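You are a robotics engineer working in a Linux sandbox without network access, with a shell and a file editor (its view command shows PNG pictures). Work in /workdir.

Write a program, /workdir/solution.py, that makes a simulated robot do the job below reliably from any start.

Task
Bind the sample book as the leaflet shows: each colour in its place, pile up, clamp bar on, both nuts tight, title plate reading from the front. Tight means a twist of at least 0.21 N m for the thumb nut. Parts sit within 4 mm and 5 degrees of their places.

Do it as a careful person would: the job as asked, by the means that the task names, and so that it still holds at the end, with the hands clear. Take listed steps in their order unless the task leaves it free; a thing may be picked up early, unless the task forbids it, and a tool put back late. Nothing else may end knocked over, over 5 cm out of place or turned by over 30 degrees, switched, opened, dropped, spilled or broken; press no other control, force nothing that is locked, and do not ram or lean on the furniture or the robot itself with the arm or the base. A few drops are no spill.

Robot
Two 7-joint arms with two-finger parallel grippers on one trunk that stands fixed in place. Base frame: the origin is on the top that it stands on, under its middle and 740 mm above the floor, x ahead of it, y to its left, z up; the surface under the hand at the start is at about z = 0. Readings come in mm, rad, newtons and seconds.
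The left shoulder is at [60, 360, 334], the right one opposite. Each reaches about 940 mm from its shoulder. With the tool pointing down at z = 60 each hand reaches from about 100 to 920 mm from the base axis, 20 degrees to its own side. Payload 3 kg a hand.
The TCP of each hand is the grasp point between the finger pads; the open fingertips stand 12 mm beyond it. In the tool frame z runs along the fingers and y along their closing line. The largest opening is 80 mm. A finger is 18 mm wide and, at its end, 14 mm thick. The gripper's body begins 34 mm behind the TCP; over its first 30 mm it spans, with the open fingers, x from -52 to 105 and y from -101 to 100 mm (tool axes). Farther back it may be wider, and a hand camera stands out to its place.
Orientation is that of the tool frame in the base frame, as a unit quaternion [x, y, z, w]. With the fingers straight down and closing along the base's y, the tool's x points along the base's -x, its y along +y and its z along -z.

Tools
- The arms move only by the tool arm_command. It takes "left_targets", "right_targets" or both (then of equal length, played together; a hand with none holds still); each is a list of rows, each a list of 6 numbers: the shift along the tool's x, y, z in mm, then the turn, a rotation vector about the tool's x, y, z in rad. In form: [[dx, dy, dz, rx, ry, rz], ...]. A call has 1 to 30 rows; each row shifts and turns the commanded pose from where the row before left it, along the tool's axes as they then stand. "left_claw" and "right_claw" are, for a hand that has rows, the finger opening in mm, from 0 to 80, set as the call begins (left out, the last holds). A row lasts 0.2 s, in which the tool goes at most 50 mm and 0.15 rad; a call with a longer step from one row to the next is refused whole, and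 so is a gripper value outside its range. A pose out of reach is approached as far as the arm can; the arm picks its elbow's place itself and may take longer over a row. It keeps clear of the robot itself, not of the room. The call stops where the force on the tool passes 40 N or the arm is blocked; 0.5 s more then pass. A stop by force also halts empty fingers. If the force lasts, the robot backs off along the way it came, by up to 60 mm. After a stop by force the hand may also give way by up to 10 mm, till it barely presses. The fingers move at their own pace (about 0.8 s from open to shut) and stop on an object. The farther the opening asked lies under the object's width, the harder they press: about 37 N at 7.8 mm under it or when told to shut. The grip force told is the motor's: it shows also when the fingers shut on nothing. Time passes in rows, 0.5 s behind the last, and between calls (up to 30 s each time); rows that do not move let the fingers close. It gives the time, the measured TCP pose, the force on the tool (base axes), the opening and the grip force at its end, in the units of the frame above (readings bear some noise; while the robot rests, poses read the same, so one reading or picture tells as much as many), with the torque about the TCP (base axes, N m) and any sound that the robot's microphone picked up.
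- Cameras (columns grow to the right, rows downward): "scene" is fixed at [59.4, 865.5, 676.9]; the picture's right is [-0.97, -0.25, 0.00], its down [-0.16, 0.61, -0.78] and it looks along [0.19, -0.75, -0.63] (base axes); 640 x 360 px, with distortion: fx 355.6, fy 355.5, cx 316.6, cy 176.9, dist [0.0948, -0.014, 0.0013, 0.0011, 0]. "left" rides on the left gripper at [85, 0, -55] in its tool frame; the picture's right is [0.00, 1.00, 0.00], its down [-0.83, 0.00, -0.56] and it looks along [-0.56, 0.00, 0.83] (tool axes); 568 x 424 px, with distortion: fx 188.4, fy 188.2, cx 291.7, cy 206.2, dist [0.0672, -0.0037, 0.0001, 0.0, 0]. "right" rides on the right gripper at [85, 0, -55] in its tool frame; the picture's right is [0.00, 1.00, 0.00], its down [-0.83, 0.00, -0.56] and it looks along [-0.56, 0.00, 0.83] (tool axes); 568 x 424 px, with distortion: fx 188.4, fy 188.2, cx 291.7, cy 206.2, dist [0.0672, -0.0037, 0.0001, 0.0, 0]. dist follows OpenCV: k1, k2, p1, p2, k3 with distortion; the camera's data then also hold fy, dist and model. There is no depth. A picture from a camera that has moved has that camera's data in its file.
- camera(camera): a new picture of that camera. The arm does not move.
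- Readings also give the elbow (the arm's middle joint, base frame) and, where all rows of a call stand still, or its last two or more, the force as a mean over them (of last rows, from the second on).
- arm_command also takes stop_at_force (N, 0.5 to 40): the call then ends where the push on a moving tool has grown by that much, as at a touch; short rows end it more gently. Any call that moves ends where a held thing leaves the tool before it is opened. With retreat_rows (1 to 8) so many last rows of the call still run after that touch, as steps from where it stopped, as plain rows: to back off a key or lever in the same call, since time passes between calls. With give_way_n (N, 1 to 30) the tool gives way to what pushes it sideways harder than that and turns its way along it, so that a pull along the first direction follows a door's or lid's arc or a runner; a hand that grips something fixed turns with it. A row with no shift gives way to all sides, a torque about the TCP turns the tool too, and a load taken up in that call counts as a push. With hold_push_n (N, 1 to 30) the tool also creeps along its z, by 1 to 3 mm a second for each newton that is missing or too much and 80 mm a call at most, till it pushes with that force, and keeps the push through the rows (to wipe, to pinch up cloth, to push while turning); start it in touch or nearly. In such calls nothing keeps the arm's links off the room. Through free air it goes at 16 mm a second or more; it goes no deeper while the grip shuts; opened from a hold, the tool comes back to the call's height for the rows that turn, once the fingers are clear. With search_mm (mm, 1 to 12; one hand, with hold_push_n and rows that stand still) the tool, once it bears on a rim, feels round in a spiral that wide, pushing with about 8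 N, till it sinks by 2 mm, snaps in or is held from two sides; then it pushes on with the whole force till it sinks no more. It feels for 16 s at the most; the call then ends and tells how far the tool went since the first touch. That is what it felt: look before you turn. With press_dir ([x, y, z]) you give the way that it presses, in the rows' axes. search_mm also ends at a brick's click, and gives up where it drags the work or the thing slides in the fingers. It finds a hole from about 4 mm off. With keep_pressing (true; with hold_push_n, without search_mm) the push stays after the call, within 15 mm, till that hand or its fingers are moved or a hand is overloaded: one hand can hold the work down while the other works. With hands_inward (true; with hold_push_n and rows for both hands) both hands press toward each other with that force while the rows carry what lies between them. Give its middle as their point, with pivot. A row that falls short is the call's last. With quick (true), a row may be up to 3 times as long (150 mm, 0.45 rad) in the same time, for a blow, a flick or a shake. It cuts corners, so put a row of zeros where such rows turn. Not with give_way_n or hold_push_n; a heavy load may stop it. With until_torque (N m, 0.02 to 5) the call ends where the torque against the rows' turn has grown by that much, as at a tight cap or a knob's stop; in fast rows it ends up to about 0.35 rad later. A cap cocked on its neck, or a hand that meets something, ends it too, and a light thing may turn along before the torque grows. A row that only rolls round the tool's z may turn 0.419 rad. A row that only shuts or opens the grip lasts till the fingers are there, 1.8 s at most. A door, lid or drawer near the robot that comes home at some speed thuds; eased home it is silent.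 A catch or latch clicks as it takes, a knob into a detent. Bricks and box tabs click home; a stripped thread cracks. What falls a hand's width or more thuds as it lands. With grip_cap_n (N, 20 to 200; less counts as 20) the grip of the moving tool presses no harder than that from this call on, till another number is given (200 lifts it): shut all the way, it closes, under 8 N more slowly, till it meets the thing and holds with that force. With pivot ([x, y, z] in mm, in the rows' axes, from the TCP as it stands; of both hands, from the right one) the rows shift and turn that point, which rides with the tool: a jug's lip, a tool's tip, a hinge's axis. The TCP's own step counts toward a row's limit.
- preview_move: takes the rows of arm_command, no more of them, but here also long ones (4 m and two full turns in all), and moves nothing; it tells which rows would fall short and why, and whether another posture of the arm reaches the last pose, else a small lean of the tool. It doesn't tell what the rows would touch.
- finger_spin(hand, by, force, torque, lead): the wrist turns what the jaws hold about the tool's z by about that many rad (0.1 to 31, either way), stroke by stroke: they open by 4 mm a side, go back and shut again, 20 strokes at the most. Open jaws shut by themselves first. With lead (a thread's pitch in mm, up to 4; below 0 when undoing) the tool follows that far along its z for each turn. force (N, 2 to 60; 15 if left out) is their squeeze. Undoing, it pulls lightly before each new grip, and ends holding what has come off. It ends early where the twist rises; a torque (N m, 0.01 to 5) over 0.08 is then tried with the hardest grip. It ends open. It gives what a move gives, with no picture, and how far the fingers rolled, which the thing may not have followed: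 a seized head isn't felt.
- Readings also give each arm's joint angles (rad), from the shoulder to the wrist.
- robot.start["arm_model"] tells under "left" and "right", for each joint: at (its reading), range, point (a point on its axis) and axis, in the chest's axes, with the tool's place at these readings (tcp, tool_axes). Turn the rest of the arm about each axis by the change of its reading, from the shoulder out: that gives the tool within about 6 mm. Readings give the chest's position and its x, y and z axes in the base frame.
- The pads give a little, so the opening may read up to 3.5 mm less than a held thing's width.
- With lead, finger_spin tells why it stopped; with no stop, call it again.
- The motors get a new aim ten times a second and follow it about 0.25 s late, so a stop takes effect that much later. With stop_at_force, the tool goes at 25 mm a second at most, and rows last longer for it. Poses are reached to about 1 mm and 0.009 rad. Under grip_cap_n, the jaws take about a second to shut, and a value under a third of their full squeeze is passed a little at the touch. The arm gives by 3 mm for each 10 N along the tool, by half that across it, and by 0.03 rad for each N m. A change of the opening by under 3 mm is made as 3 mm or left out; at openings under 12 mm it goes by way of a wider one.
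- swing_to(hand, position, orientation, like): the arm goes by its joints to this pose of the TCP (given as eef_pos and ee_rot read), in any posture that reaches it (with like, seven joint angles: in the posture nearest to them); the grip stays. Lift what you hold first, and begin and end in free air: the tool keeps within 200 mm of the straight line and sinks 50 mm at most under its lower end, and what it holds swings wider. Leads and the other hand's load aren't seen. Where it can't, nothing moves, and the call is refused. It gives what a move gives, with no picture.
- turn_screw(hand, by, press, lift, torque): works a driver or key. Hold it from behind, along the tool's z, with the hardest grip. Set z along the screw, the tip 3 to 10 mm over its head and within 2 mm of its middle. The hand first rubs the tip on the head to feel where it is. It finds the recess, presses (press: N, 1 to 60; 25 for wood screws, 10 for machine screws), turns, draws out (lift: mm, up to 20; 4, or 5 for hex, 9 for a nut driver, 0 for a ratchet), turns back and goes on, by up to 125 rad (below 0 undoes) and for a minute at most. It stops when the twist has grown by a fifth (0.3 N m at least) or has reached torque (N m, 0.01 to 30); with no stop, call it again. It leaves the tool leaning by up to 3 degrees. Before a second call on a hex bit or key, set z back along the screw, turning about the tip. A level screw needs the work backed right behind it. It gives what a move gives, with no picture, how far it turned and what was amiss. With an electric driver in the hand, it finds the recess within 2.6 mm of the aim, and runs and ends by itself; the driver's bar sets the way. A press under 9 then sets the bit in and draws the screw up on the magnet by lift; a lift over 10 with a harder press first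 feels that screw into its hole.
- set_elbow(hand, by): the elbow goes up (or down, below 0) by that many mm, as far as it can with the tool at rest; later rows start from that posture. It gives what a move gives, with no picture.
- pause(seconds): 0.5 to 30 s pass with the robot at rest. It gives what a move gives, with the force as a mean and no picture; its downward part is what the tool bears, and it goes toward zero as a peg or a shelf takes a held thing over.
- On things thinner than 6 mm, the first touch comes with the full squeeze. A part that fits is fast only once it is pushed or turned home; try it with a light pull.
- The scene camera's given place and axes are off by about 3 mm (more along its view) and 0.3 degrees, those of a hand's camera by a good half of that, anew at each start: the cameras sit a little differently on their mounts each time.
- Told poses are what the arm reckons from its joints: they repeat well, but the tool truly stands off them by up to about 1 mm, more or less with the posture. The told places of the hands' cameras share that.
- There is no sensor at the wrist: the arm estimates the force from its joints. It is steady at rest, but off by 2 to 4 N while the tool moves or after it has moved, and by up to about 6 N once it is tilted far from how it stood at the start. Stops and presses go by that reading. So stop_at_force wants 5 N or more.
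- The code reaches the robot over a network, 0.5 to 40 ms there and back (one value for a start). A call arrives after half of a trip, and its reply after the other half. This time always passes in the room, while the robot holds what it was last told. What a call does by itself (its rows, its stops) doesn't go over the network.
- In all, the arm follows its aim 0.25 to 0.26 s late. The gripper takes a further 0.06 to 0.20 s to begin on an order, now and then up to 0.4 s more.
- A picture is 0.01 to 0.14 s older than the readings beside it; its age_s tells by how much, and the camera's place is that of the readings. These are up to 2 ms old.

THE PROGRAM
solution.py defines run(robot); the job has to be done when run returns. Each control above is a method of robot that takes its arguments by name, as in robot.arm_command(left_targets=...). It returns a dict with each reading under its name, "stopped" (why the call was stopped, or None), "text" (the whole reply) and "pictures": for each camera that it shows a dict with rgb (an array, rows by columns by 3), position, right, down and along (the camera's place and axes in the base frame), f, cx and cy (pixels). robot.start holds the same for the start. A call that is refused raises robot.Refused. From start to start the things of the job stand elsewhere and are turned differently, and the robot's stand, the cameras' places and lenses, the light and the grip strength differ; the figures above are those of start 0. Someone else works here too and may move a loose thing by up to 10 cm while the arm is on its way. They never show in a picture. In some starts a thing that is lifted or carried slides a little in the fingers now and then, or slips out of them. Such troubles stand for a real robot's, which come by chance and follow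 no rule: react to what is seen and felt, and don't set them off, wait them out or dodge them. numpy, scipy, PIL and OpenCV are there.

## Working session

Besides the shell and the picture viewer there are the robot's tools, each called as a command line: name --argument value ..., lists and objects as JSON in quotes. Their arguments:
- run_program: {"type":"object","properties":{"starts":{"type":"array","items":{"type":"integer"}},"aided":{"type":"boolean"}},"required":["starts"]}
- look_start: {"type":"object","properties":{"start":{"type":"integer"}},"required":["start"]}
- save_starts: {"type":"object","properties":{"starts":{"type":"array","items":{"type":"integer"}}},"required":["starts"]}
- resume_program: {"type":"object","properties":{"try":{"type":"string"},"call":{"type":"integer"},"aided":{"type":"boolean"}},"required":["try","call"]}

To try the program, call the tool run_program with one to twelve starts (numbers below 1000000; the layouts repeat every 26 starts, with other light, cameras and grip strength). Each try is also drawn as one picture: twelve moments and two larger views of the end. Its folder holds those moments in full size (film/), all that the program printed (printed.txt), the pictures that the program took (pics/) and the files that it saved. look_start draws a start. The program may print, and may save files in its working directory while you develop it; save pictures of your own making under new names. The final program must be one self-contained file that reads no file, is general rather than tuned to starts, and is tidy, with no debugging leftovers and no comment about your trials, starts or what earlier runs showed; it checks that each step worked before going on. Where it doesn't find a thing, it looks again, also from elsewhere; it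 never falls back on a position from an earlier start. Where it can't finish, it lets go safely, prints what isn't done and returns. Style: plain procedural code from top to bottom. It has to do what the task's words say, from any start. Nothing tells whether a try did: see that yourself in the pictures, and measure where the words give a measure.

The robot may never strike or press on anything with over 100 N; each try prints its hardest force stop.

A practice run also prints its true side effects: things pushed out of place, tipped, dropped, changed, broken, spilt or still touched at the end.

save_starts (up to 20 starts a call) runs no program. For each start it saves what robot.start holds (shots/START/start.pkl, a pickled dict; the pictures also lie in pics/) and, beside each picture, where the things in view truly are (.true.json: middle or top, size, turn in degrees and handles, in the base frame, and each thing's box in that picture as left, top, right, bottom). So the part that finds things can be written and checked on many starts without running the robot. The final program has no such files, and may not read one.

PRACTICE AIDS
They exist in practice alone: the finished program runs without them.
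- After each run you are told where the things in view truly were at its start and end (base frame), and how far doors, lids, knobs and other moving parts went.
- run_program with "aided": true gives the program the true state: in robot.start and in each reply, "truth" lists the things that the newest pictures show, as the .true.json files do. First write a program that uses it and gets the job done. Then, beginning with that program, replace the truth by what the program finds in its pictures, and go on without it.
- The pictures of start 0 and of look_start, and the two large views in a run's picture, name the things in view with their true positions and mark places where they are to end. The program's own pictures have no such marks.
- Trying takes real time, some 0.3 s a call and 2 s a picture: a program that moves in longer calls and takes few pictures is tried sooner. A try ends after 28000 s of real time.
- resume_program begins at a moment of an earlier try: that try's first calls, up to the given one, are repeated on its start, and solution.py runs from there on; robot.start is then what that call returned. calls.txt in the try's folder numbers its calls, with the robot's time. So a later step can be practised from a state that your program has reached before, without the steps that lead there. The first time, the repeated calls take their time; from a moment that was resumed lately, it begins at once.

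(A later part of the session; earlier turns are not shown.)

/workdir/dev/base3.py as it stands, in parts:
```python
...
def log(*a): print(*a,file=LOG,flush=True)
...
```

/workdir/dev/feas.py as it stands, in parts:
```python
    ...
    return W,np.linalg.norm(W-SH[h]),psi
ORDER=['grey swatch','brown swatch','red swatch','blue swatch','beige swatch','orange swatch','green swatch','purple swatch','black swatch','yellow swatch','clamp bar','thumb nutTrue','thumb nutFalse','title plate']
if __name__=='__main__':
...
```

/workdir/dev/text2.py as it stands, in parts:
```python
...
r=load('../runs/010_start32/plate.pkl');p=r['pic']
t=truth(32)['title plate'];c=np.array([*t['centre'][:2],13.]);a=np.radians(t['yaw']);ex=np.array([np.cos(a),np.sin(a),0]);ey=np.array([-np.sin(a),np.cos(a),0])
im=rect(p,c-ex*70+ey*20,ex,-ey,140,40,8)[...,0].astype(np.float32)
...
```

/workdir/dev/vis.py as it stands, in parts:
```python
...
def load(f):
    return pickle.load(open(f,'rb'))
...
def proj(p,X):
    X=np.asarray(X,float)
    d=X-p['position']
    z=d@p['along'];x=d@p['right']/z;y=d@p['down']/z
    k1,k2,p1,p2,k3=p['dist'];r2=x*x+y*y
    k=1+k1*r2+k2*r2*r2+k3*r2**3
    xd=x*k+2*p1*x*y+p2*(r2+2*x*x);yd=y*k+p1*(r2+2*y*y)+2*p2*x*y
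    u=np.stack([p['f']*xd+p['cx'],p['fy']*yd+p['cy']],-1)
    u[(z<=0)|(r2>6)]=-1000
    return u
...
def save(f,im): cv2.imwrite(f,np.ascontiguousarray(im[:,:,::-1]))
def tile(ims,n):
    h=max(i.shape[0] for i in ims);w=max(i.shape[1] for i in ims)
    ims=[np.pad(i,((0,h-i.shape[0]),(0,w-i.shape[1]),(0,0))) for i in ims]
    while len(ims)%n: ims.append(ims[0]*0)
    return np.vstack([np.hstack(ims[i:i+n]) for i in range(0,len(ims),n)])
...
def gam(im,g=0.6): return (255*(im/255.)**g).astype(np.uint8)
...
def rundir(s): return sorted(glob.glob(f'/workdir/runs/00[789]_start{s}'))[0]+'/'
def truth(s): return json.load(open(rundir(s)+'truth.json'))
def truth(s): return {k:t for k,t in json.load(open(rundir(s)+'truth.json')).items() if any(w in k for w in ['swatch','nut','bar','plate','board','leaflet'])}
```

View /workdir/dev/a.png

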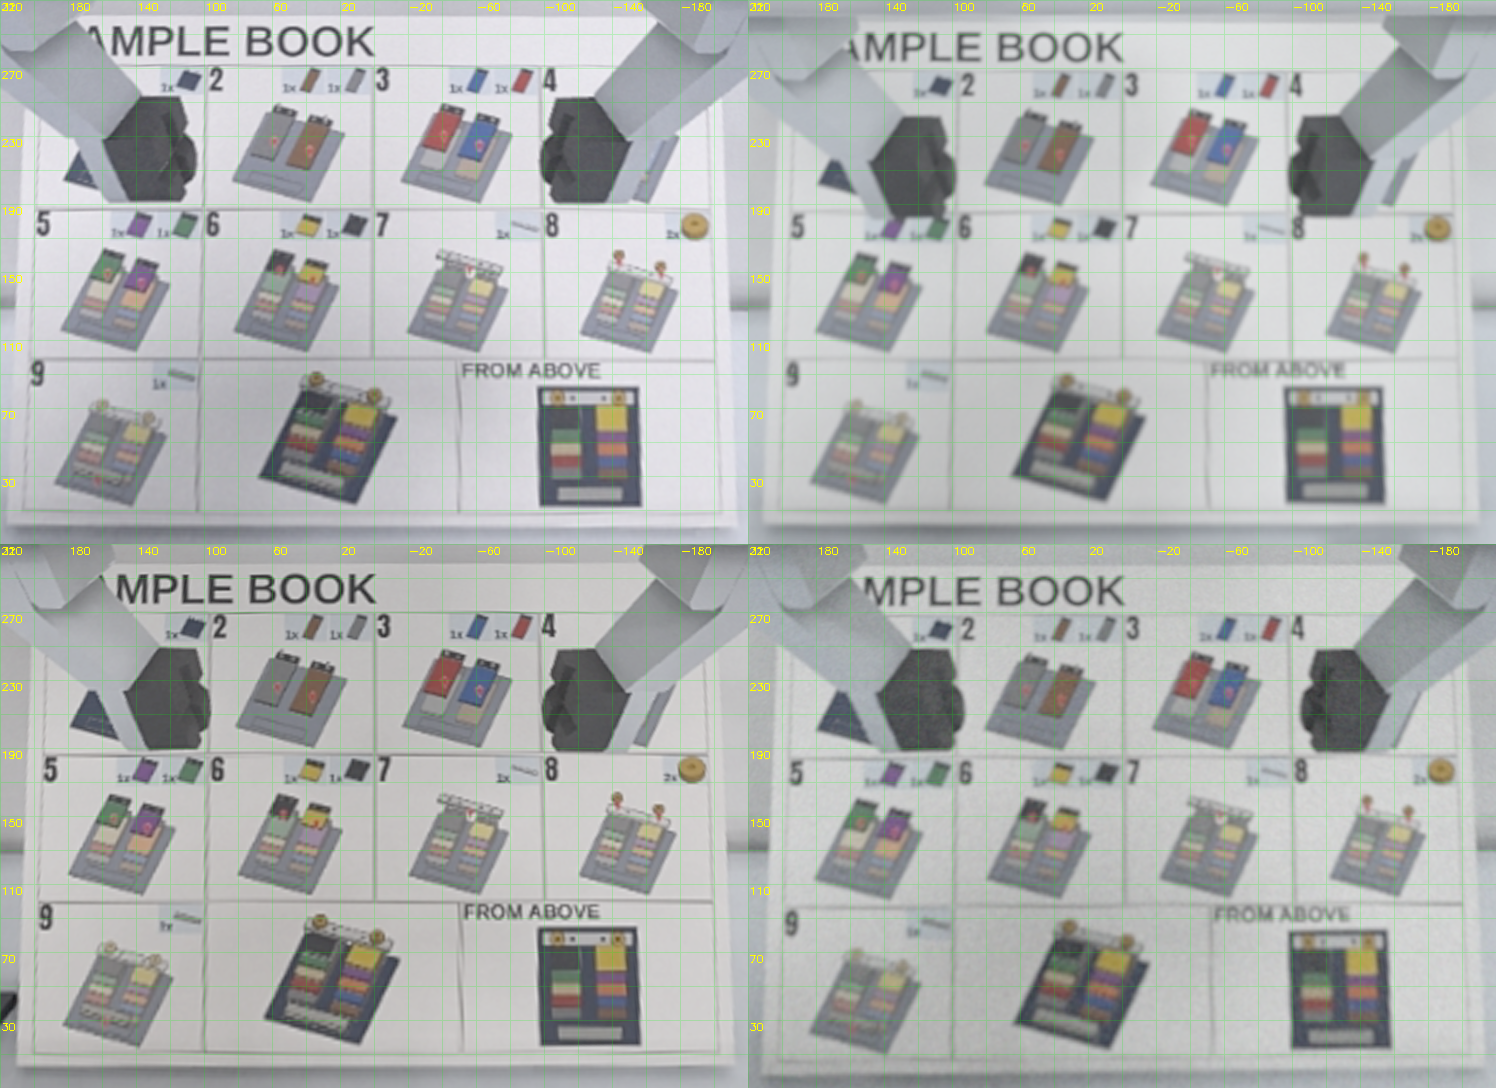

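```bash
cd /workdir/dev && cat > p1.py <<'E'
"""Bind the sample book: ten swatches, the clamp bar, two thumb nuts, the title plate.

Lengths are in mm and angles in degrees. A pose is a 4 x 4 matrix in the base frame.
A part's own frame lies in the middle of its underside, with x along its length
(toward a swatch's head, or the way that the title reads) and z up.
"""
import itertools

import cv2
import numpy as np
from scipy.optimize import least_squares
from scipy.spatial.transform import Rotation

# ---------------------------------------------------------------- the kit

BOARD_TOP = 10.0
POST_X = 90.0
POSTS = ((-57, 79), (-29, 66), (29, 66), (57, 79))      # y on the board, height of the tip
POST_TOP = 79.0
BAR_SEAT = BOARD_TOP + 45
HEAD_COLOUR = (0.28, 0.28, 0.29)
BRASS = (0.85, 0.64, 0.23)

# The leaflet's steps in their order: name, length, colour against the table, pile, layer.
SWATCHES = (
    ("brown", 160, (0.51, 0.36, 0.25), -43, 0), ("grey", 160, (0.51, 0.51, 0.52), 43, 0),
    ("blue", 138, (0.26, 0.37, 0.63), -43, 1), ("red", 138, (0.69, 0.25, 0.23), 43, 1),
    ("orange", 116, (0.92, 0.47, 0.20), -43, 2), ("beige", 116, (0.92, 0.80, 0.58), 43, 2),
    ("purple", 94, (0.46, 0.29, 0.56), -43, 3), ("green", 94, (0.32, 0.50, 0.36), 43, 3),
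    ("yellow", 72, (0.92, 0.76, 0.21), -43, 4), ("black", 72, (0.21, 0.21, 0.22), 43, 4),
)
# Each part: its kind, size, colour, holes (x, y), and place on the board (x, y, z, yaw).
PARTS = {name + " swatch": dict(kind="swatch", size=(length, 55, 9), colour=colour,
                                holes=[(length / 2 - 12, y) for y in (-14, 14)],
                                place=(POST_X + 12 - length / 2, pile, BOARD_TOP + 9 * layer, 0))
         for name, length, colour, pile, layer in SWATCHES}
PARTS["clamp bar"] = dict(kind="bar", size=(170, 24, 10), holes=[(y, 0) for y, _ in POSTS],
                          place=(POST_X, 0, BAR_SEAT, 90))
for _name, _y in (("first nut", -57), ("second nut", 57)):
    PARTS[_name] = dict(kind="nut", size=(27.4, 27.4, 15), colour=BRASS, holes=[(0, 0)],
                        place=(POST_X, _y, BAR_SEAT + 10, 0))
PARTS["title plate"] = dict(kind="plate", size=(120, 24, 13), holes=[], place=(-86.2, 0, BOARD_TOP, -90))
BOARD = dict(kind="board", size=(220, 190, BOARD_TOP), colour=(0.35, 0.39, 0.47), holes=[])

# The title as it reads, in cells of 1 x 2 mm.
TITLE = (
    ".######..#####...####..######..###...###...####.######.....#####..#####..###....#####.###.#########..#####..",
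    ".###.##.###.###.######.###.##.#####.#####.#####..####.....##############.###...######.###.#################.",
    ".###.##.###.###.##..##.######.#####.#####.######..###.....###.######.###.###...###.######.##########.###....",
    ".###.##.###.###.##..##.######.###########.######..###.....###....###.###.###...###.######.#########...####..",
    ".###.##.###.###.##..##.###.##.###.###.###.######..###.....###.######.###.###...###.##.###.######.######.###.",
    ".######..######.######.###.##.###.###.###.######..###.....#######.######.####..######.######.###.###.######.",
    "..####....###....####...##.##..#...#...#..##..##..##........###....####..#####..####....###...##.##...####..",
)
LEAFLET_UP = np.array([0.454, 0, 0.891])                # up along its leaning face
SHOULDER = {"left": np.array([60.0, 360, 334]), "right": np.array([60.0, -360, 334])}
SIDE = {"left": 1, "right": -1}


# ---------------------------------------------------------------- geometry

def frame(x=0.0, y=0.0, z=0.0, yaw=0.0):
    c, s = np.cos(np.radians(yaw)), np.sin(np.radians(yaw))
    return np.array([[c, -s, 0, x], [s, c, 0, y], [0, 0, 1, z], [0, 0, 0, 1.0]])


def nudge(step):
    """The pose change of a shift (mm) and a rotation vector (degrees)."""
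    pose = frame(*step[:3])
    pose[:3, :3] = cv2.Rodrigues(np.radians(np.array(step[3:], float)))[0]
    return pose


def tool_pose(point, yaw, lean=0.0):
    """Fingers down, with the camera behind them as seen along yaw; a lean lifts the camera."""
    return frame(*point, yaw) @ nudge([0, 0, 0, 0, 180 + lean, 0])


def inverse(pose):
    return np.linalg.inv(pose)


def moved(pose, points):
    return np.asarray(points, float) @ pose[:3, :3].T + pose[:3, 3]


def yaw_of(pose):
    return np.degrees(np.arctan2(-pose[0, 1], pose[1, 1]))


def tilt_of(pose):
    return np.degrees(np.arccos(np.clip(pose[2, 2], -1, 1)))


def wrap(angle, low=-180):
    return (angle - low) % 360 + low


def lattice(xs, ys, zs=(0,)):
    return np.array(list(itertools.product(xs, ys, zs)), float)


def ring(radius, count, centre=(0, 0)):
    angles = np.arange(count) * 2 * np.pi / count
    return np.stack([centre[0] + radius * np.cos(angles), centre[1] + radius * np.sin(angles), 0 * angles], 1)


def finger_boxes(gap):
    """Both fingers as boxes in the tool frame, each x0, x1, y0, y1, z0, z1."""
    return [(-half, half, *sorted((side * gap / 2, side * (gap / 2 + thick))), z0, z1) for side in (1, -1)
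            for half, thick, z0, z1 in ((9, 14.5, -4, 12), (10, 21, -18, -4), (11, 27, -34, -18))]


def box_corners(box):
    return lattice(box[0:2], box[2:4], box[4:6])


def part_box(part, margin=0.0):
    length, width, height = part["size"]
    return -length / 2 - margin, length / 2 + margin, -width / 2 - margin, width / 2 + margin, 0, height


# ---------------------------------------------------------------- pictures

def project(view, points):
    """Pixels of base-frame points; those that the lens cannot show land far outside."""
    local = (points - view["pose"][:3, 3]) @ view["pose"][:3, :3]
    depth = np.maximum(local[..., 2], 1e-3)
    x, y = local[..., 0] / depth, local[..., 1] / depth
    k1, k2, p1, p2, k3 = view["dist"]
    r2 = np.minimum(x * x + y * y, 6)
    gain = 1 + r2 * (k1 + r2 * (k2 + r2 * k3))
    u = view["f"] * (x * gain + 2 * p1 * x * y + p2 * (r2 + 2 * x * x)) + view["cx"]
    v = view["fy"] * (y * gain + 2 * p2 * x * y + p1 * (r2 + 2 * y * y)) + view["cy"]
    return np.clip(np.stack([u, v], -1), -5000, 5000)


def sample(image, pixels, how=cv2.INTER_LINEAR):
    """The image's values at a list or a table of pixels; zero outside."""
    table = pixels.astype(np.float32)
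    if table.ndim == 2:
        return cv2.remap(image, table[None], None, how)[0]
    return cv2.remap(image, table, None, how)


def hide(view, points, margin=3):
    """The view with whatever lies behind the hull of these points left out."""
    points = np.vstack([points + (np.roll(points, k, 0) - points) * t for k in (1, 2, 3, 4) for t in (0, 0.3, 0.6)])
    points = points[(points - view["pose"][:3, 3]) @ view["pose"][:3, 2] > 5]
    mask = view["mask"].copy()
    if len(points) > 2:
        hull = cv2.convexHull(project(view, points).round().astype(np.int32))
        cv2.fillConvexPoly(mask, hull, 0)
        cv2.polylines(mask, [hull], True, 0, 2 * margin + 1)
    return dict(view, mask=mask)


def make_view(picture, tool, gap, mount):
    """A hand camera's picture with its pose put right by mount, and the gripper masked."""
    told = frame(*picture["position"])
    told[:3, :3] = np.column_stack([picture["right"], picture["down"], picture["along"]])
    view = {key: picture[key] for key in ("f", "fy", "cx", "cy", "dist")}
    view.update(told=told, pose=told @ mount, tool=tool,
                rgb=cv2.GaussianBlur(picture["rgb"].astype(np.float32), (0, 0), 0.6),
                mask=np.zeros(picture["rgb"].shape[:2], np.uint8))
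    body = project(view, moved(tool, [[30, 0, -31]]))[0, 1]
    view["mask"][4:int(body), 4:-4] = 1
    for box in finger_boxes(gap):
        view = hide(view, moved(tool, box_corners(box)), 2)
    return view


# ---------------------------------------------------------------- finding things

def tint_and_light(rgb):
    logs = np.log(rgb)
    return logs[..., [0, 2]] - logs[..., [1]], np.log(rgb.mean(-1))


def table_tint(views):
    """The colour cast of one camera: that of the grey table, which fills most of what it sees below."""
    tints = []
    for view in views:
        pixels = project(view, lattice(np.arange(160, 500, 15), np.arange(-450, 450, 15)))
        seen = sample(view["mask"], pixels, cv2.INTER_NEAREST) > 0
        tints.append(tint_and_light(sample(view["rgb"], pixels)[seen] + 1)[0])
    return np.median(np.vstack(tints), 0)


def ground_map(view, centre, tint, height=10.0):
    """The picture laid flat about a centre, with each colour told against the table around it."""
    step = float(np.clip((view["pose"][2, 3] - height) / 150, 1.2, 2.2))
    origin = np.array(centre[:2]) - 200 * step
    xs, ys = np.meshgrid(origin[0] + np.arange(400) * step, origin[1] + np.arange(400) * step)
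    points = np.dstack([xs, ys, 0 * xs + height])
    pixels = project(view, points)
    away = np.hypot(xs - view["pose"][0, 3], ys - view["pose"][1, 3]) / (view["pose"][2, 3] - height)
    seen = (sample(view["mask"], pixels, cv2.INTER_NEAREST) > 0) & (away < 2)
    hue, light = tint_and_light(sample(view["rgb"], pixels) + 1)
    hue -= tint.astype(np.float32)
    plain = seen & (np.abs(hue).max(2) < 0.09)
    level = np.percentile(light[plain], 70) if plain.sum() > 2000 else np.log(170)
    table = (plain & (np.abs(light - level) < 0.3)).astype(np.float32)
    window = (int(110 / step),) * 2
    light -= (cv2.blur(light * table, window) + 0.02 * level) / (cv2.blur(table, window) + 0.02)
    return dict(hue=hue, light=light, seen=seen, origin=origin, step=step, away=away)


def likeness(ground, what):
    """A map from 0 to 1 of how much the ground looks like a colour or a named feature."""
    hue, light = ground["hue"], ground["light"]
    if isinstance(what, str):
        size = int(13 / ground["step"]) | 1
        paper = cv2.morphologyEx(light, cv2.MORPH_CLOSE, np.ones((size, size), np.uint8))
        grey = np.clip(2 - np.abs(hue).max(2) / 0.22, 0, 1)
        return {"ink": np.clip((paper - light) / 0.3, 0, 1),
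                "pale": np.clip((light + 0.65) / 0.3, 0, 1) * np.clip(1 - (paper - light) / 0.3, 0, 1) * grey,
                "white": np.clip((paper - 0.02) / 0.12, 0, 1) * grey,
                "gold": np.clip((hue[..., 0] - hue[..., 1]) / 0.3, 0, 1)}[what]
    want_hue, want_light = tint_and_light(np.array(what, np.float32))
    strength = np.linalg.norm(want_hue)
    along = want_hue / (strength + 1e-6)
    off = hue - want_hue
    off -= (off @ along)[..., None] * along * np.float32(strength / (0.6 + strength))
    spread = 0.33 if what == BRASS else 0.24
    return np.exp(-0.5 * ((off ** 2).sum(2) / (0.09 + 0.04 * strength) ** 2 + ((light - want_light) / spread) ** 2))


def probes(part):
    """What tells a part: groups of (colour or feature, wanted there or not, points). The first is its core."""
    length, width, _ = part["size"]
    x, y, colour = length / 2, width / 2, part.get("colour")
    if part["kind"] == "swatch":
        return [(colour, True, lattice(np.linspace(7 - x, x - 31, 6), (-20, -7, 7, 20))),
                (HEAD_COLOUR, True, lattice((x - 17, x - 6), (-23, 0, 23))),
                (colour, False, lattice(np.linspace(8 - x, x - 32, 4), (-y - 7, y + 7))),
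                (colour, False, lattice((-x - 10,), (-18, 0, 18))),
                (HEAD_COLOUR, False, lattice((x + 10,), (-18, 0, 18))),
                ("gold", True, np.vstack([ring(4.5, 4, hole) for hole in part["holes"]]))]
    if part["kind"] == "nut":
        return [(colour, True, ring(9, 8)), (colour, False, ring(21, 12)), ("ink", True, lattice((0,), (0,)))]
    if part["kind"] == "bar":
        return [("ink", True, lattice((x,), (0,))) for x, _ in part["holes"]] + [
            ("pale", True, lattice((-76, -43, -14, 0, 14, 43, 76), (0,))),
            ("pale", True, lattice((-57, -29, 29, 57), (-8.5, 8.5)))]
    if part["kind"] == "plate":
        return [("ink", True, lattice(np.linspace(*ends, 7), (-3.5, 3.5))) for ends in ((-49, -5), (7, 49))] + [
            ("white", True, lattice(np.linspace(-55, 55, 8), (-8.5, 8.5))),
            ("ink", False, lattice(np.linspace(-50, 50, 8), (-9.5, 9.5))),
            ("white", False, lattice(np.linspace(-50, 50, 5), (-19, 19))),
            ("white", False, lattice((-67, 67), (-6, 6)))]
    return [(colour, True, lattice((-x + 6, -x / 2, 0, x / 2, x - 6), (-y + 7, -y / 2, 0, y / 2, y - 7))),
            (colour, False, lattice(np.linspace(-x, x, 6), (-y - 8, y + 8))),
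            (colour, False, lattice((-x - 8, x + 8), np.linspace(-y, y, 6)))]


def match(ground, groups, places):
    """How well each place (x, y, yaw) fits the groups of (map, points): mostly by the worst group."""
    c, s = np.cos(np.radians(places[:, 2:])), np.sin(np.radians(places[:, 2:]))
    fits = []
    for image, points in groups:
        xs = places[:, :1] + c * points[:, 0] - s * points[:, 1]
        ys = places[:, 1:2] + s * points[:, 0] + c * points[:, 1]
        fits.append(sample(image, (np.dstack([xs, ys]) - ground["origin"]) / ground["step"]).mean(1))
    return 0.5 * np.min(fits, 0) + 0.5 * np.prod(fits, 0) ** (1 / len(fits))


def search(ground, part, count=1):
    """The best few places of a part in a ground map, as (score, pose)."""
    groups = []
    for what, wanted, points in probes(part):
        image = likeness(ground, what)
        groups.append((np.where(ground["seen"], image if wanted else 1 - image, 0.2).astype(np.float32), points))
    core, points = groups[0]
    size = 5 if part["kind"] == "bar" else 0.7 * part["size"][1]
    lure = cv2.blur(core, (max(1, int(size / ground["step"])),) * 2)
    lure -= 0.6 * cv2.blur(core, (int(3 * size / ground["step"]),) * 2)
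    stride = 4 if part["size"][1] > 40 else 2
    lure = lure[::stride, ::stride]
    rows, columns = np.unravel_index(np.argsort(-lure, None)[:170], lure.shape)
    anchors = ground["origin"] + np.column_stack([columns, rows]) * stride * ground["step"]
    yaws = {"nut": [0], "board": np.arange(-44, 45, 4), "bar": np.arange(0, 360, 2)}.get(part["kind"], np.arange(0, 360, 5))
    offset = points.mean(0)
    places = np.vstack([np.column_stack([anchors - moved(frame(yaw=yaw), offset)[:2], np.full(len(anchors), yaw)])
                        for yaw in yaws])
    scores = match(ground, groups, places)
    steps = lattice(np.arange(-2, 3), np.arange(-2, 3), np.arange(-2, 3) * (part["kind"] != "nut"))
    found = []
    for _ in range(count):
        place = places[scores.argmax()]
        for scale in (2, 1):
            near = place + steps * scale
            fits = match(ground, groups, near)
            top = near[fits > fits.max() - 0.01]
            place = top.mean(0)
        found.append((float(fits.max()), frame(place[0], place[1], 0, place[2])))
        scores[np.hypot(*(places[:, :2] - place[:2]).T) < 26] = 0
    return found


# ---------------------------------------------------------------- fitting edges

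def edges(part, eye, held=False):
    """A part's telling edges as seen from the eye: rows of point, outward direction, and the colour
    that grows outward across the edge (zero where any change of colour counts)."""
    length, width, height = part["size"]
    kind, rows = part["kind"], []

    def add(points, outward, colour=(0, 0, 0)):
        rows.append(np.hstack([points, np.broadcast_to(outward, points.shape), np.broadcast_to(colour, points.shape)]))

    for hole in part["holes"]:
        outward = ring(1, 12)
        if kind == "swatch":
            add(ring(5.7, 12, hole) + [0, 0, height], outward, (-0.7, -0.4, 0.6))
        else:
            add(ring(3.2 if kind == "nut" else 3.6, 12, hole) + [0, 0, height], outward, (0.58, 0.58, 0.58))
    if kind == "nut":
        outward = ring(1, 36)
        points = outward * length / 2
        points[:, 2] = np.where(outward @ eye > length / 2, 0, height)
        add(points, outward, (-0.55, -0.25, 0.8))
        return np.vstack(rows)
    for axis, sign in itertools.product((0, 1), (1, -1)):
        outward = np.eye(3)[axis] * sign
        half, span = part["size"][axis] / 2, part["size"][1 - axis] / 2 - 3
        points = outward * half + np.outer(np.linspace(-span, span, int(np.clip(span / 2, 6, 40))), np.eye(3)[1 - axis])
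        facing = eye @ outward > half
        if kind == "swatch" and facing and held:
            continue
        points[:, 2] = 0 if facing and kind in ("swatch", "board") else height
        if kind == "swatch" and not facing:
            points[points[:, 0] < length / 2 - 24, 2] -= 1.0        # the pile's edges are rounded
        add(points, outward, {"board": (0.58, 0.58, 0.58), "plate": (-0.58, -0.58, -0.58)}.get(kind, (0, 0, 0)))
    return np.vstack(rows)


def find_edges(view, pose, model, reach):
    """Where the model's edges show within reach pixels: (model points, pixels, normals), and how many were in view."""
    points, outward = model[:, :3], model[:, 3:6]
    pixels = project(view, moved(pose, points))
    along = project(view, moved(pose, points + 0.3 * np.cross([0, 0, 1], outward))) - pixels
    along /= np.linalg.norm(along, axis=1, keepdims=True) + 1e-9
    normals = along[:, ::-1] * [1, -1]
    normals *= np.sign(((project(view, moved(pose, points + 0.3 * outward)) - pixels) * normals).sum(1))[:, None]
    offsets = np.arange(-reach - 1, reach + 1.01, 0.25)
    lines = pixels[:, None] + offsets[None, :, None] * normals[:, None]
    profiles = sum(sample(view["rgb"], lines + k * along[:, None], cv2.INTER_CUBIC) for k in (-0.6, 0.6)) / 2
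    change, offsets = profiles[:, 6:] - profiles[:, :-6], offsets[3:-3]
    strength = np.where(model[:, 6:].any(1)[:, None], (change * model[:, None, 6:]).sum(2), np.linalg.norm(change, axis=2))
    peaks = (strength[:, 1:-1] >= strength[:, :-2]) & (strength[:, 1:-1] > strength[:, 2:])
    rating = peaks * strength[:, 1:-1] * np.exp(-0.5 * (offsets[1:-1] / reach) ** 2)
    best, index = rating.argmax(1) + 1, np.arange(len(points))
    a, b, c = (strength[index, best + k] for k in (-1, 0, 1))
    shift = offsets[best] + 0.25 * np.clip((a - c) / (2 * (a - 2 * b + c) - 1e-6), -1, 1)
    found = pixels + shift[:, None] * normals
    visible = (sample(view["mask"], pixels, cv2.INTER_NEAREST) > 0) & (sample(view["mask"], found, cv2.INTER_NEAREST) > 0)
    good = visible & (rating.max(1) > 4)
    return (points[good], found[good], normals[good]), int(visible.sum())


def misses(view, pose, found):
    points, pixels, normals = found
    return ((project(view, moved(pose, points)) - pixels) * normals).sum(1)


def soften(values, scale):
    """Residuals whose squares grow only slowly beyond the scale, so that stray edges count little."""
    return np.sign(values) * np.sqrt(np.log1p((values / scale) ** 2))


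def fit(view, part, guess, spread, reaches=(5, 3, 1.5, 1.5), held=False):
    """Draw a guessed pose onto the picture's edges. spread: how far each of its six numbers may be off.
    Returns the pose and the share of the part's edges that agree with it."""
    step, spread = np.zeros(6), np.array(spread, float)
    for reach in reaches:
        pose = guess @ nudge(step)
        model = edges(part, moved(inverse(pose), view["pose"][:3, 3]), held)
        found, visible = find_edges(view, pose, model, reach)
        if len(found[0]) < 12:
            return guess, 0.0
        step = least_squares(lambda s: np.append(0.6 * soften(misses(view, guess @ nudge(s), found), reach / 4), s / spread),
                             step, method="lm", max_nfev=60).x
    pose = guess @ nudge(step)
    return pose, float((np.abs(misses(view, pose, found)) < 0.8).sum() / max(visible, 0.5 * len(model)))


def title_reads(view, pose):
    """How much better the lettering fits this pose than the one turned half round; -1 to 1 or so."""
    letters = cv2.GaussianBlur(np.array([[cell == "#" for cell in row] for row in TITLE], np.float32), (0, 0), 0.8, sigmaY=0.4)
    letters -= cv2.blur(letters, (9, 1))
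    xs, ys = np.meshgrid(np.arange(-53.5, 54), np.arange(6, -7, -2))
    best = []
    for turn in (0, 180):
        scores = []
        for dx, dy in itertools.product(np.arange(-2, 2.1, 0.5), (-0.7, 0, 0.7)):
            pixels = project(view, moved(pose @ frame(dx, dy, 0, turn), np.dstack([xs, ys, 0 * xs + 13])))
            ink = -sample(view["rgb"], pixels).mean(2)
            seen = cv2.erode(sample(view["mask"], pixels, cv2.INTER_NEAREST), np.ones((1, 9), np.uint8)) > 0
            ink = (ink - cv2.blur(ink, (9, 1))) * seen
            scores.append((ink * letters).sum() / (np.linalg.norm(ink) * np.linalg.norm(letters) + 1e-6))
        best.append(max(scores))
    return best[0] - best[1]


def calibrate(views, board):
    """How a camera truly sits on its hand, from views of the board between which the wrist has turned.
    Returns that correction and the board's pose."""
    spread = np.array([3, 3, 3, 0.3, 0.3, 0.3, 20, 20, 0.1, 0.15, 0.15, 10])
    guess, step = frame(*board[:2, 3], 0, yaw_of(board)), np.zeros(12)

    def mounted(s):
        return [dict(view, pose=view["told"] @ nudge(s[:6])) for view in views]

    for reach in (9, 5, 2.5, 1.5):
        pose = guess @ nudge(step[6:])
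        found = [find_edges(view, pose, edges(BOARD, moved(inverse(pose), view["pose"][:3, 3])), reach)[0]
                 for view in mounted(step)]
        step = least_squares(lambda s: np.concatenate(
            [0.6 * soften(misses(view, guess @ nudge(s[6:]), hits), reach / 4) for view, hits in zip(mounted(s), found)]
            + [s / spread]), step, method="lm", max_nfev=120).x
    return nudge(step[:6]), guess @ nudge(step[6:])


def find_leaflet(views, board):
    """The pose of the foot of the leaflet's face, by the two dark pictures in its lowest row; None if unseen."""
    dark = np.vstack([lattice((0,), (-152, -125, -99), (18, 34, 66, 81)), lattice((0,), (10, 28, 46), (35, 50, 65))])
    pale = np.vstack([lattice((0,), (-161, -90, -45, 85), (20, 40, 60, 80)), lattice((0,), (-145, -125, -105), (8,))])
    dark, pale = (points * [0, 1, 0] + points[:, 2:] * LEAFLET_UP for points in (dark, pale))
    feet = board[:3, 3] * [1, 1, 0] + lattice(np.arange(150, 231, 2), np.arange(-120, 121, 2))
    scores = np.zeros(len(feet))
    for view in views:
        light = np.log(view["rgb"].mean(2) + 1)
        pixels = [project(view, feet[:, None] + points) for points in (pale, dark)]
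        seen = sample(view["mask"], np.hstack(pixels), cv2.INTER_NEAREST).all(1)
        white = np.minimum(sample(light, pixels[0]), np.median(sample(light, pixels[0]), 1)[:, None]).mean(1)
        scores += seen * np.clip(white - sample(light, pixels[1]).mean(1), 0, None) ** 3
    return frame(*feet[scores.argmax()]) if scores.max() > 0.1 else None


def leaflet_corners(foot):
    return moved(foot, [(x, y, z) for y in (-210, 210) for x, z in ((0, 0), (135, 265), (193, 0))])
E
cat > t1.py <<'E'
import sys,time
from p1 import *
import vis
def tool_of(r,h):
    T=frame(*r[h+'_eef_pos']);T[:3,:3]=Rotation.from_quat(r[h+'_ee_rot']).as_matrix();return T
def getview(f,h,mount=np.eye(4)):
    d=vis.load(f);return make_view(d['pic'],tool_of(d['r'],h),d['r'][h+'_finger_gap'],mount)
def show(v):
    im=vis.gam(v['rgb'].astype(np.uint8),.8);im[v['mask']==0]=im[v['mask']==0]*[1,.6,.6];return im
def tpose(t): return frame(*t['centre'][:2],0,t['yaw']+(90 if 'swatch' in t['name'] or 'board' in t['name'] else 0))
if __name__=='__main__':
    ims=[show(getview(vis.rundir(s)+f,h)) for s,f,h in [(26,'s_left2.pkl','left'),(27,'s_right3.pkl','right'),(28,'c_left0.pkl','left'),(29,'s_right4.pkl','right')]]
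    ims+=[show(getview('../runs/011_start1/%s.pkl'%n,'left')) for n in('a','b')]
    vis.save('a.png',vis.tile(ims,3))
E
python3 t1.py
```

```text
(no output)
```

View /workdir/dev/a.png

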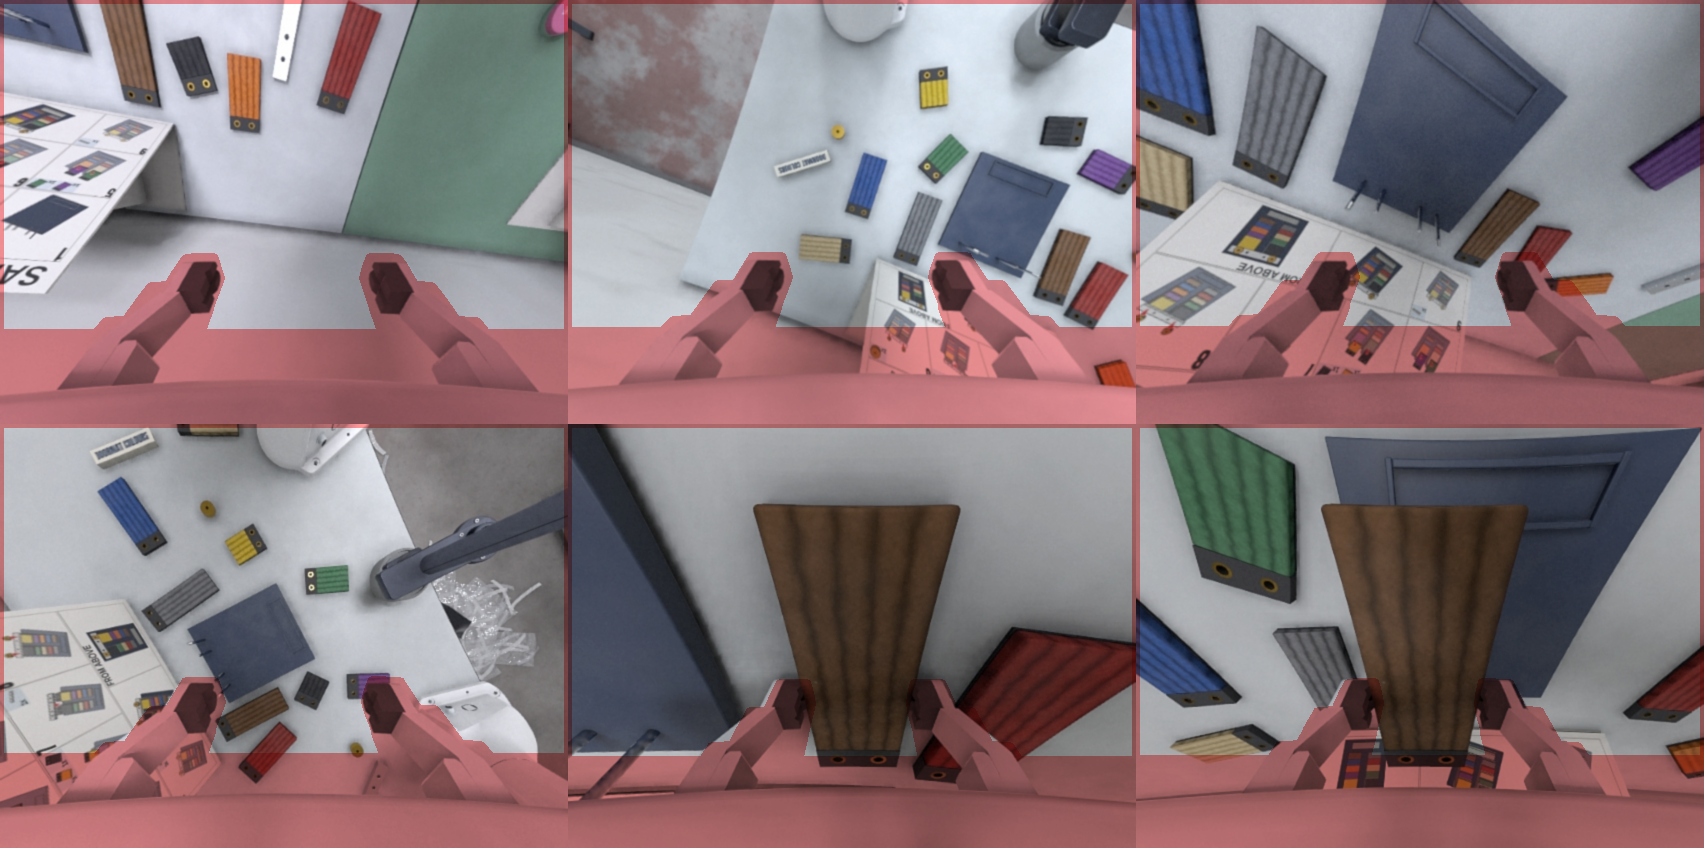

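```bash
cd /workdir/dev && sed -i 's/\[\[30, 0, -31\]\]/[[22, 0, -34]]/' p1.py && cat > t2.py <<'E'
from t1 import *
import pickle
def run(s):
    D=vis.rundir(s);T=vis.truth(s);t0=time.time();out=[]
    V={h:[getview(D+f's_{h}{i}.pkl',h) for i in range(5)] for h in SIDE}
    tint={h:table_tint(V[h]) for h in SIDE}
    best=(0,None)
    for h in SIDE:
        for v in V[h][3:]:
            g=ground_map(v,v['pose'][:2,3],tint[h]);sc,P=search(g,BOARD)[0]
            if sc>best[0]: best=(sc,P)
    tb=tpose(T['sample board']);B=best[1]
    out.append('board %.2f %s'%(best[0],np.round([*(B-tb)[:2,3],yaw_of(B)],0)))
    M={}
    for h in SIDE:
        M[h],P=calibrate([getview(D+f'c_{h}{i}.pkl',h) for i in range(3)],B)
        out.append('%s %s'%(h[0],np.round([*(P-tb)[:2,3],yaw_of(P),tilt_of(P)],1)))
    V={h:[getview(D+f's_{h}{i}.pkl',h,M[h]) for i in range(5)] for h in SIDE}
    C=[getview(D+f'c_{h}{i}.pkl',h,M[h]) for i in range(3) for h in SIDE]
    F=find_leaflet(V['left']+V['right']+C,P)
    out.append('leaf %s'%(None if F is None else np.round(F[:2,3]-T['leaflet']['centre'][:2]+[96.5,0],0)))
    pickle.dump((M,tint,P,F),open(f'cache/{s}.pkl','wb'))
    return '%d %s %.1fs'%(s,' '.join(out),time.time()-t0)
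if __name__=='__main__':
    import os,multiprocessing as mp;os.makedirs('cache',exist_ok=True)
    for r in mp.Pool(2).imap(run,range(26,52)): print(r,flush=True)
E
OMP_NUM_THREADS=1 OPENBLAS_NUM_THREADS=1 python3 t2.py
```

```text
26 board 0.85 [-2.  6. -1.] l [-0.4  0.  -0.2  0.1] r [-0.1 -0.1  0.1  0.1] leaf [ 33. -12.] 1.6s
27 board 0.88 [-1.  6.  0.] l [ 0.9 -0.1 -0.2  0. ] r [ 0.7 -0.  -0.   0.1] leaf None 2.2s
28 board 0.82 [-1.  3.  0.] l [ 0.2  0.1 -0.1  0. ] r [0.9 0.5 0.3 0.1] leaf [0. 0.] 1.2s
29 board 0.88 [-1.  1.  0.] l [-0.2 -0.6 -0.2  0.2] r [ 1.   0.  -0.4  0.1] leaf [ 25. -12.] 1.8s
30 board 0.90 [-2.  1.  0.] l [-0.2  0.4 -0.1  0.1] r [-0.5  0.1  0.   0.1] leaf None 1.1s
31 board 0.87 [-2. -0. -0.] l [0.6 0.1 0.1 0.1] r [ 0.1  0.6 -0.1  0.1] leaf None 1.1s
32 board 0.85 [ 1.  1. -0.] l [ 0.3 -1.1 -0.1  0. ] r [ 1.7  0.2 -0.1  0.1] leaf None 1.8s
33 board 0.89 [0. 1. 1.] l [1.1 0.6 0.1 0.1] r [ 0.   0.8 -0.   0.1] leaf [ 34. -13.] 1.0s
34 board 0.85 [ 5. -1.  0.] l [ 0.4 -0.7  0.1  0. ] r [ 1.2 -0.2 -0.2  0.1] leaf [ 1. -2.] 1.9s
35 board 0.88 [ 3. -2.  0.] l [0.5 0.5 0.1 0.1] r [-0.4  0.8  0.2  0.2] leaf None 1.2s
36 board 0.86 [-2. -0.  0.] l [-0.5  1.2  0.1  0.1] r [-0.6  0.3 -0.1  0.1] leaf None 1.7s
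37 board 0.91 [-2.  4.  0.] l [ 0.1  0.1 -0.   0.2] r [ 0.6  0.5 -0.   0.1] leaf None 1.1s
38 board 0.87 [-1.  2. -0.] l [ 0.4 -0.3 -0.1  0.2] r [-0.2 -0.9 -0.1  0. ] leaf [13. -1.] 1.1s
39 board 0.90 [-2.  3.  0.] l [-0.2 -0.1  0.1  0. ] r [-0.   0.1 -0.2  0. ] leaf [-1. -2.] 1.5s
40 board 0.89 [-0.  1.  0.] l [ 0.5 -0.4 -0.3  0.2] r [0.5 0.4 0.3 0. ] leaf [2. 2.] 1.3s
41 board 0.85 [-1. -4.  0.] l [ 0.4 -0.5  0.   0.1] r [ 1.3 -0.8 -0.1  0.1] leaf None 1.6s
42 board 0.85 [ 0. -4.  0.] l [-0.4 -0.2  0.1  0.1] r [ 0.8 -0.   0.1  0. ] leaf None 1.5s
43 board 0.86 [-1.  2.  0.] l [ 0.9 -0.3  0.   0.1] r [ 1.   0.4 -0.1  0.1] leaf None 1.6s
44 board 0.81 [ 0. -5.  1.] l [-0.3  0.4  0.1  0.1] r [-0.  -0.5 -0.1  0.1] leaf [ 1. -1.] 1.5s
45 board 0.91 [ 3. -1. -0.] l [ 1.1  0.4 -0.1  0.1] r [0.5 0.8 0.  0. ] leaf [ 3. -1.] 1.4s
46 board 0.89 [-1. -2. -2.] l [-0.4 -0.4 -0.1  0.2] r [-0.2 -0.5 -0.   0.1] leaf [25. -9.] 1.3s
47 board 0.84 [ 2. -2.  0.] l [-0.6 -0.3  0.1  0.1] r [0.4 0.1 0.1 0.1] leaf [-0. -2.] 1.5s
48 board 0.88 [ 3. -2. -0.] l [-0.1  0.  -0.2  0.2] r [ 0.9  0.3 -0.2  0.1] leaf None 1.5s
49 board 0.89 [-1.  2.  1.] l [-0.4  0.2  0.1  0.1] r [-0.4  0.   0.   0.2] leaf None 1.5s
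50 board 0.86 [-1.  3.  0.] l [ 0.1  0.5 -0.   0.1] r [0.5 0.  0.  0. ] leaf None 1.5s
51 board 0.83 [-1.  1.  1.] l [ 0.3 -0.2  0.   0.1] r [ 0.5 -0.4 -0.4  0.2] leaf [ 0. -2.] 1.5s
```

```bash
cd /workdir/dev && python3 - <<'E'
s=open('p1.py').read()
i=s.index('    scores = np.zeros(len(feet))');j=s.index('def leaflet_corners')
s=s[:i]+'''    total, count = 0.0, 0.3
    for view in views:
        pixels = project(view, feet[:, None] + np.vstack([pale, dark]))
        seen = sample(view["mask"], pixels, cv2.INTER_NEAREST)
        light = view["rgb"].mean(2)
        darkness = np.clip(1.6 - 2 * light / cv2.dilate(light, np.ones((41, 41), np.uint8)).clip(1), 0, 1)
        total, count = total + seen * (sample(darkness, pixels) - 0.4), count + seen
    darkness = total / count
    scores = darkness[:, len(pale):].mean(1) - darkness[:, :len(pale)].mean(1)
    return frame(*feet[scores.argmax()]) if scores.max() > 0.35 else None


'''+s[j:]
open('p1.py','w').write(s)
E
cat > t3.py <<'E'
from t1 import *
import pickle
NAME={'first nut':'thumb nutTrue','second nut':'thumb nutFalse'}
def run(s):
    D=vis.rundir(s);T=vis.truth(s);t0=time.time();out=[]
    M,tint,B,F=pickle.load(open(f'cache/{s}.pkl','rb'))
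    V=[(h,getview(D+f's_{h}{i}.pkl',h,M[h])) for i in range(5) for h in SIDE]
    C=[getview(D+f'c_{h}{i}.pkl',h,M[h]) for i in range(3) for h in SIDE]
    F=find_leaflet([v for h,v in V]+C,B)
    out.append('leaf %s'%(None if F is None else np.round(F[:2,3]-T['leaflet']['centre'][:2]+[96.5,0],0)))
    F=frame(T['leaflet']['centre'][0]-96.5,T['leaflet']['centre'][1])
    res={k:[] for k in PARTS if k!='second nut'}
    for n,(h,v) in enumerate(V):
        v=hide(v,leaflet_corners(F))
        g=ground_map(v,v['pose'][:2,3],tint[h])
        for k in res:
            for sc,P in search(g,PARTS[k],2 if 'nut' in k else 1):
                d=np.abs(P[:2,3]-B[:2,3])
                if d[0]>400 or d[1]>600: continue
                q=0
                if sc>.3: P,q=fit(v,PARTS[k],P,[5,5,1,.5,.5,5],(3,1.5))
                ts=[NAME['first nut'],NAME['second nut']] if 'nut' in k else [k]
                e=[np.linalg.norm((tpose(T[t])-P)[:2,3]) for t in ts];t=ts[int(np.argmin(e))]
                a=0 if 'nut' in k else abs(wrap(yaw_of(P)-yaw_of(tpose(T[t]))))
                if 'swatch' not in k: a=min(a,180-a)
                res[k].append((sc,q,min(e),a,t,n,P[:2,3].round(),title_reads(v,P if abs(wrap(yaw_of(P)-T[k]['yaw']))<90 else P@frame(yaw=180)) if k=='title plate' and min(e)<5 else 0))
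    pickle.dump(res,open(f'cache/res{s}.pkl','wb'))
    return '%d %s %.0fs'%(s,' '.join(out),time.time()-t0)
def report():
    R={s:pickle.load(open(f'cache/res{s}.pkl','rb')) for s in range(26,52)}
    for k in R[26]:
        rows=[]
        for s in R:
            for t in sorted({r[4] for r in R[s][k]}) or [k]:
                good=[r for r in R[s][k] if r[4]==t and r[2]<8 and r[3]<10];bad=[r for r in R[s][k] if not(r[2]<8 and r[3]<10)]
                g=max(good,key=lambda r:r[0]*(1+r[1]),default=(0,0,0,0));b=max(bad,key=lambda r:r[0]*(1+r[1]),default=(0,0,0,0))
                rows.append((s,*g[:4],*b[:3]))
        a=np.array(rows)
        w=a[np.argsort(a[:,1]*(1+a[:,2]))[:2]];b=a[np.argsort(-a[:,5]*(1+a[:,6]))[:2]]
        print('%-14s med %.2f q%.2f err max %.1f %.1f | worst'%(k,np.median(a[:,1]),np.median(a[:,2]),a[:,3].max(),a[:,4].max()),*['%d:%.2f/%.2f'%tuple(r[:3]) for r in w],'| false',*['%d:%.2f/%.2f e%d'%(r[0],*r[5:8]) for r in b])
    print(np.percentile([r[7] for s in R for r in R[s]['title plate'] if r[7]],[0,5,25,50,100]).round(2))
if __name__=='__main__':
    import multiprocessing as mp
    print(*mp.Pool(2).map(run,range(26,52)),sep='; ');report()
E
export OMP_NUM_THREADS=1 OPENBLAS_NUM_THREADS=1; python3 t3.py
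```

```text
26 leaf [-1. -0.] 11s; 27 leaf [ 0. -2.] 8s; 28 leaf [0. 0.] 8s; 29 leaf [ 3. -2.] 8s; 30 leaf [1. 0.] 12s; 31 leaf [ 3. -1.] 8s; 32 leaf [ 1. -2.] 9s; 33 leaf [2. 1.] 8s; 34 leaf [ 3. -2.] 8s; 35 leaf [1. 1.] 9s; 36 leaf [1. 0.] 8s; 37 leaf [2. 0.] 9s; 38 leaf [ 1. -1.] 9s; 39 leaf [-1. -2.] 8s; 40 leaf [0. 0.] 8s; 41 leaf [ 1. -1.] 9s; 42 leaf [ 0. -0.] 8s; 43 leaf [ 3. -1.] 8s; 44 leaf [-1. -1.] 8s; 45 leaf [1. 1.] 8s; 46 leaf [-1. -1.] 9s; 47 leaf [-0. -2.] 8s; 48 leaf [ 0. -2.] 9s; 49 leaf [ 1. -1.] 9s; 50 leaf [0. 0.] 9s; 51 leaf [ 0. -2.] 8s
brown swatch   med 0.89 q0.99 err max 2.5 0.7 | worst 50:0.65/1.00 48:0.78/1.00 | false 36:0.70/0.59 e9 37:0.78/0.40 e9
grey swatch    med 0.89 q0.98 err max 4.4 4.8 | worst 27:0.00/0.00 28:0.63/0.70 | false 26:0.78/0.64 e8 31:0.82/0.48 e8
blue swatch    med 0.92 q0.96 err max 4.4 0.6 | worst 47:0.85/0.79 41:0.78/0.99 | false 30:0.74/0.54 e9 36:0.73/0.46 e9
red swatch     med 0.90 q0.99 err max 2.8 0.9 | worst 38:0.84/0.90 51:0.84/0.89 | false 51:0.61/0.74 e11 46:0.69/0.31 e14
orange swatch  med 0.89 q0.95 err max 2.0 0.7 | worst 49:0.78/0.86 27:0.85/0.78 | false 32:0.70/0.49 e9 36:0.58/0.51 e8
beige swatch   med 0.91 q0.86 err max 4.5 1.4 | worst 33:0.85/0.71 32:0.90/0.71 | false 28:0.75/0.41 e7 34:0.72/0.44 e8
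purple swatch  med 0.88 q1.00 err max 2.3 0.7 | worst 44:0.61/0.87 42:0.89/0.78 | false 43:0.71/0.38 e11 29:0.60/0.45 e11
green swatch   med 0.92 q1.00 err max 2.9 0.7 | worst 43:0.78/0.99 38:0.83/1.00 | false 43:0.69/0.55 e9 37:0.67/0.46 e12
yellow swatch  med 0.89 q1.00 err max 3.7 0.8 | worst 41:0.84/1.00 36:0.84/1.00 | false 26:0.63/0.50 e10 42:0.63/0.41 e6
black swatch   med 0.89 q1.00 err max 4.4 0.8 | worst 50:0.75/1.00 51:0.80/1.00 | false 30:0.72/0.55 e6 39:0.56/0.58 e28
clamp bar      med 1.00 q1.00 err max 2.0 0.7 | worst 51:0.98/0.97 41:0.99/1.00 | false 41:0.80/0.61 e902 32:0.80/0.56 e926
first nut      med 0.95 q0.65 err max 3.6 0.0 | worst 26:0.69/0.65 41:0.84/0.60 | false 46:0.72/0.48 e354 46:0.72/0.48 e354
title plate    med 0.81 q1.00 err max 2.3 0.7 | worst 39:0.00/0.00 31:0.61/1.00 | false 41:0.77/0.82 e9 32:0.70/0.81 e9
[0.2  0.23 0.36 0.4  0.62]
```

```bash
cd /workdir/dev && cat > t4.py <<'E'
from t1 import *
import pickle
ims=[]
for s,k in [(27,'grey swatch'),(28,'grey swatch'),(39,'title plate'),(26,'first nut'),(41,'clamp bar')]:
    R=pickle.load(open(f'cache/res{s}.pkl','rb'))[k]
    print(s,k,[(round(r[0],2),round(r[1],2),round(r[2]),round(r[3]),r[5]) for r in sorted(R,key=lambda r:-r[0])[:5]])
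    M,tint,B,F=pickle.load(open(f'cache/{s}.pkl','rb'));T=vis.truth(s);D=vis.rundir(s)
    V=[(h,getview(D+f's_{h}{i}.pkl',h,M[h])) for i in range(5) for h in SIDE]
    c=np.array(T[k if 'nut' not in k else 'thumb nutFalse']['centre'])
    if s==41:
        r=max([r for r in R if r[2]>100],key=lambda r:r[0]);c=np.array([*r[6],0]);V=[V[r[5]]]*2;print(c)
    V=[x for x in V if sample(x[1]['mask'],project(x[1],c[None]))[0]];V.sort(key=lambda x:np.linalg.norm(x[1]['pose'][:3,3]-c))
    for h,v in V[:2]:
        u=project(v,c).astype(int);im=np.pad(show(v),((70,70),(70,70),(0,0)))[u[1]:u[1]+140,u[0]:u[0]+140]
        ims.append(cv2.resize(im,None,fx=2,fy=2,interpolation=cv2.INTER_CUBIC))
vis.save('a.png',vis.tile(ims,5))
E
python3 t4.py
```

```text
27 grey swatch [(0.65, 0.6, 9, 9, 7), (0.55, 0.3, 67, 177, 3), (0.53, 0.36, 57, 168, 6), (0.53, 0.4, 59, 160, 8), (0.52, 0.4, 56, 164, 9)]
28 grey swatch [(0.63, 0.7, 4, 5, 6), (0.56, 0.89, 1, 0, 8), (0.49, 0.47, 29, 24, 7), (0.47, 0.43, 21, 33, 9), (0.39, 0.35, 449, 68, 2)]
39 title plate [(0.67, 0.78, 20, 0, 7), (0.66, 0.84, 11, 0, 1), (0.65, 0.79, 13, 0, 3), (0.61, 0.41, 19, 1, 5), (0.54, 0.78, 19, 0, 9)]
26 first nut [(0.88, 0.65, 1, 0, 3), (0.79, 0.67, 1, 0, 7), (0.69, 0.65, 1, 0, 2), (0.68, 0.65, 1, 0, 8), (0.68, 0.56, 3, 0, 1)]
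41 clamp bar [(0.99, 1.0, 1, 0, 0), (0.98, 1.0, 1, 0, 2), (0.98, 0.79, 1, 0, 6), (0.8, 0.61, 903, 73, 1), (0.77, 0.51, 808, 85, 7)]
[ 248. -387.    0.]
```

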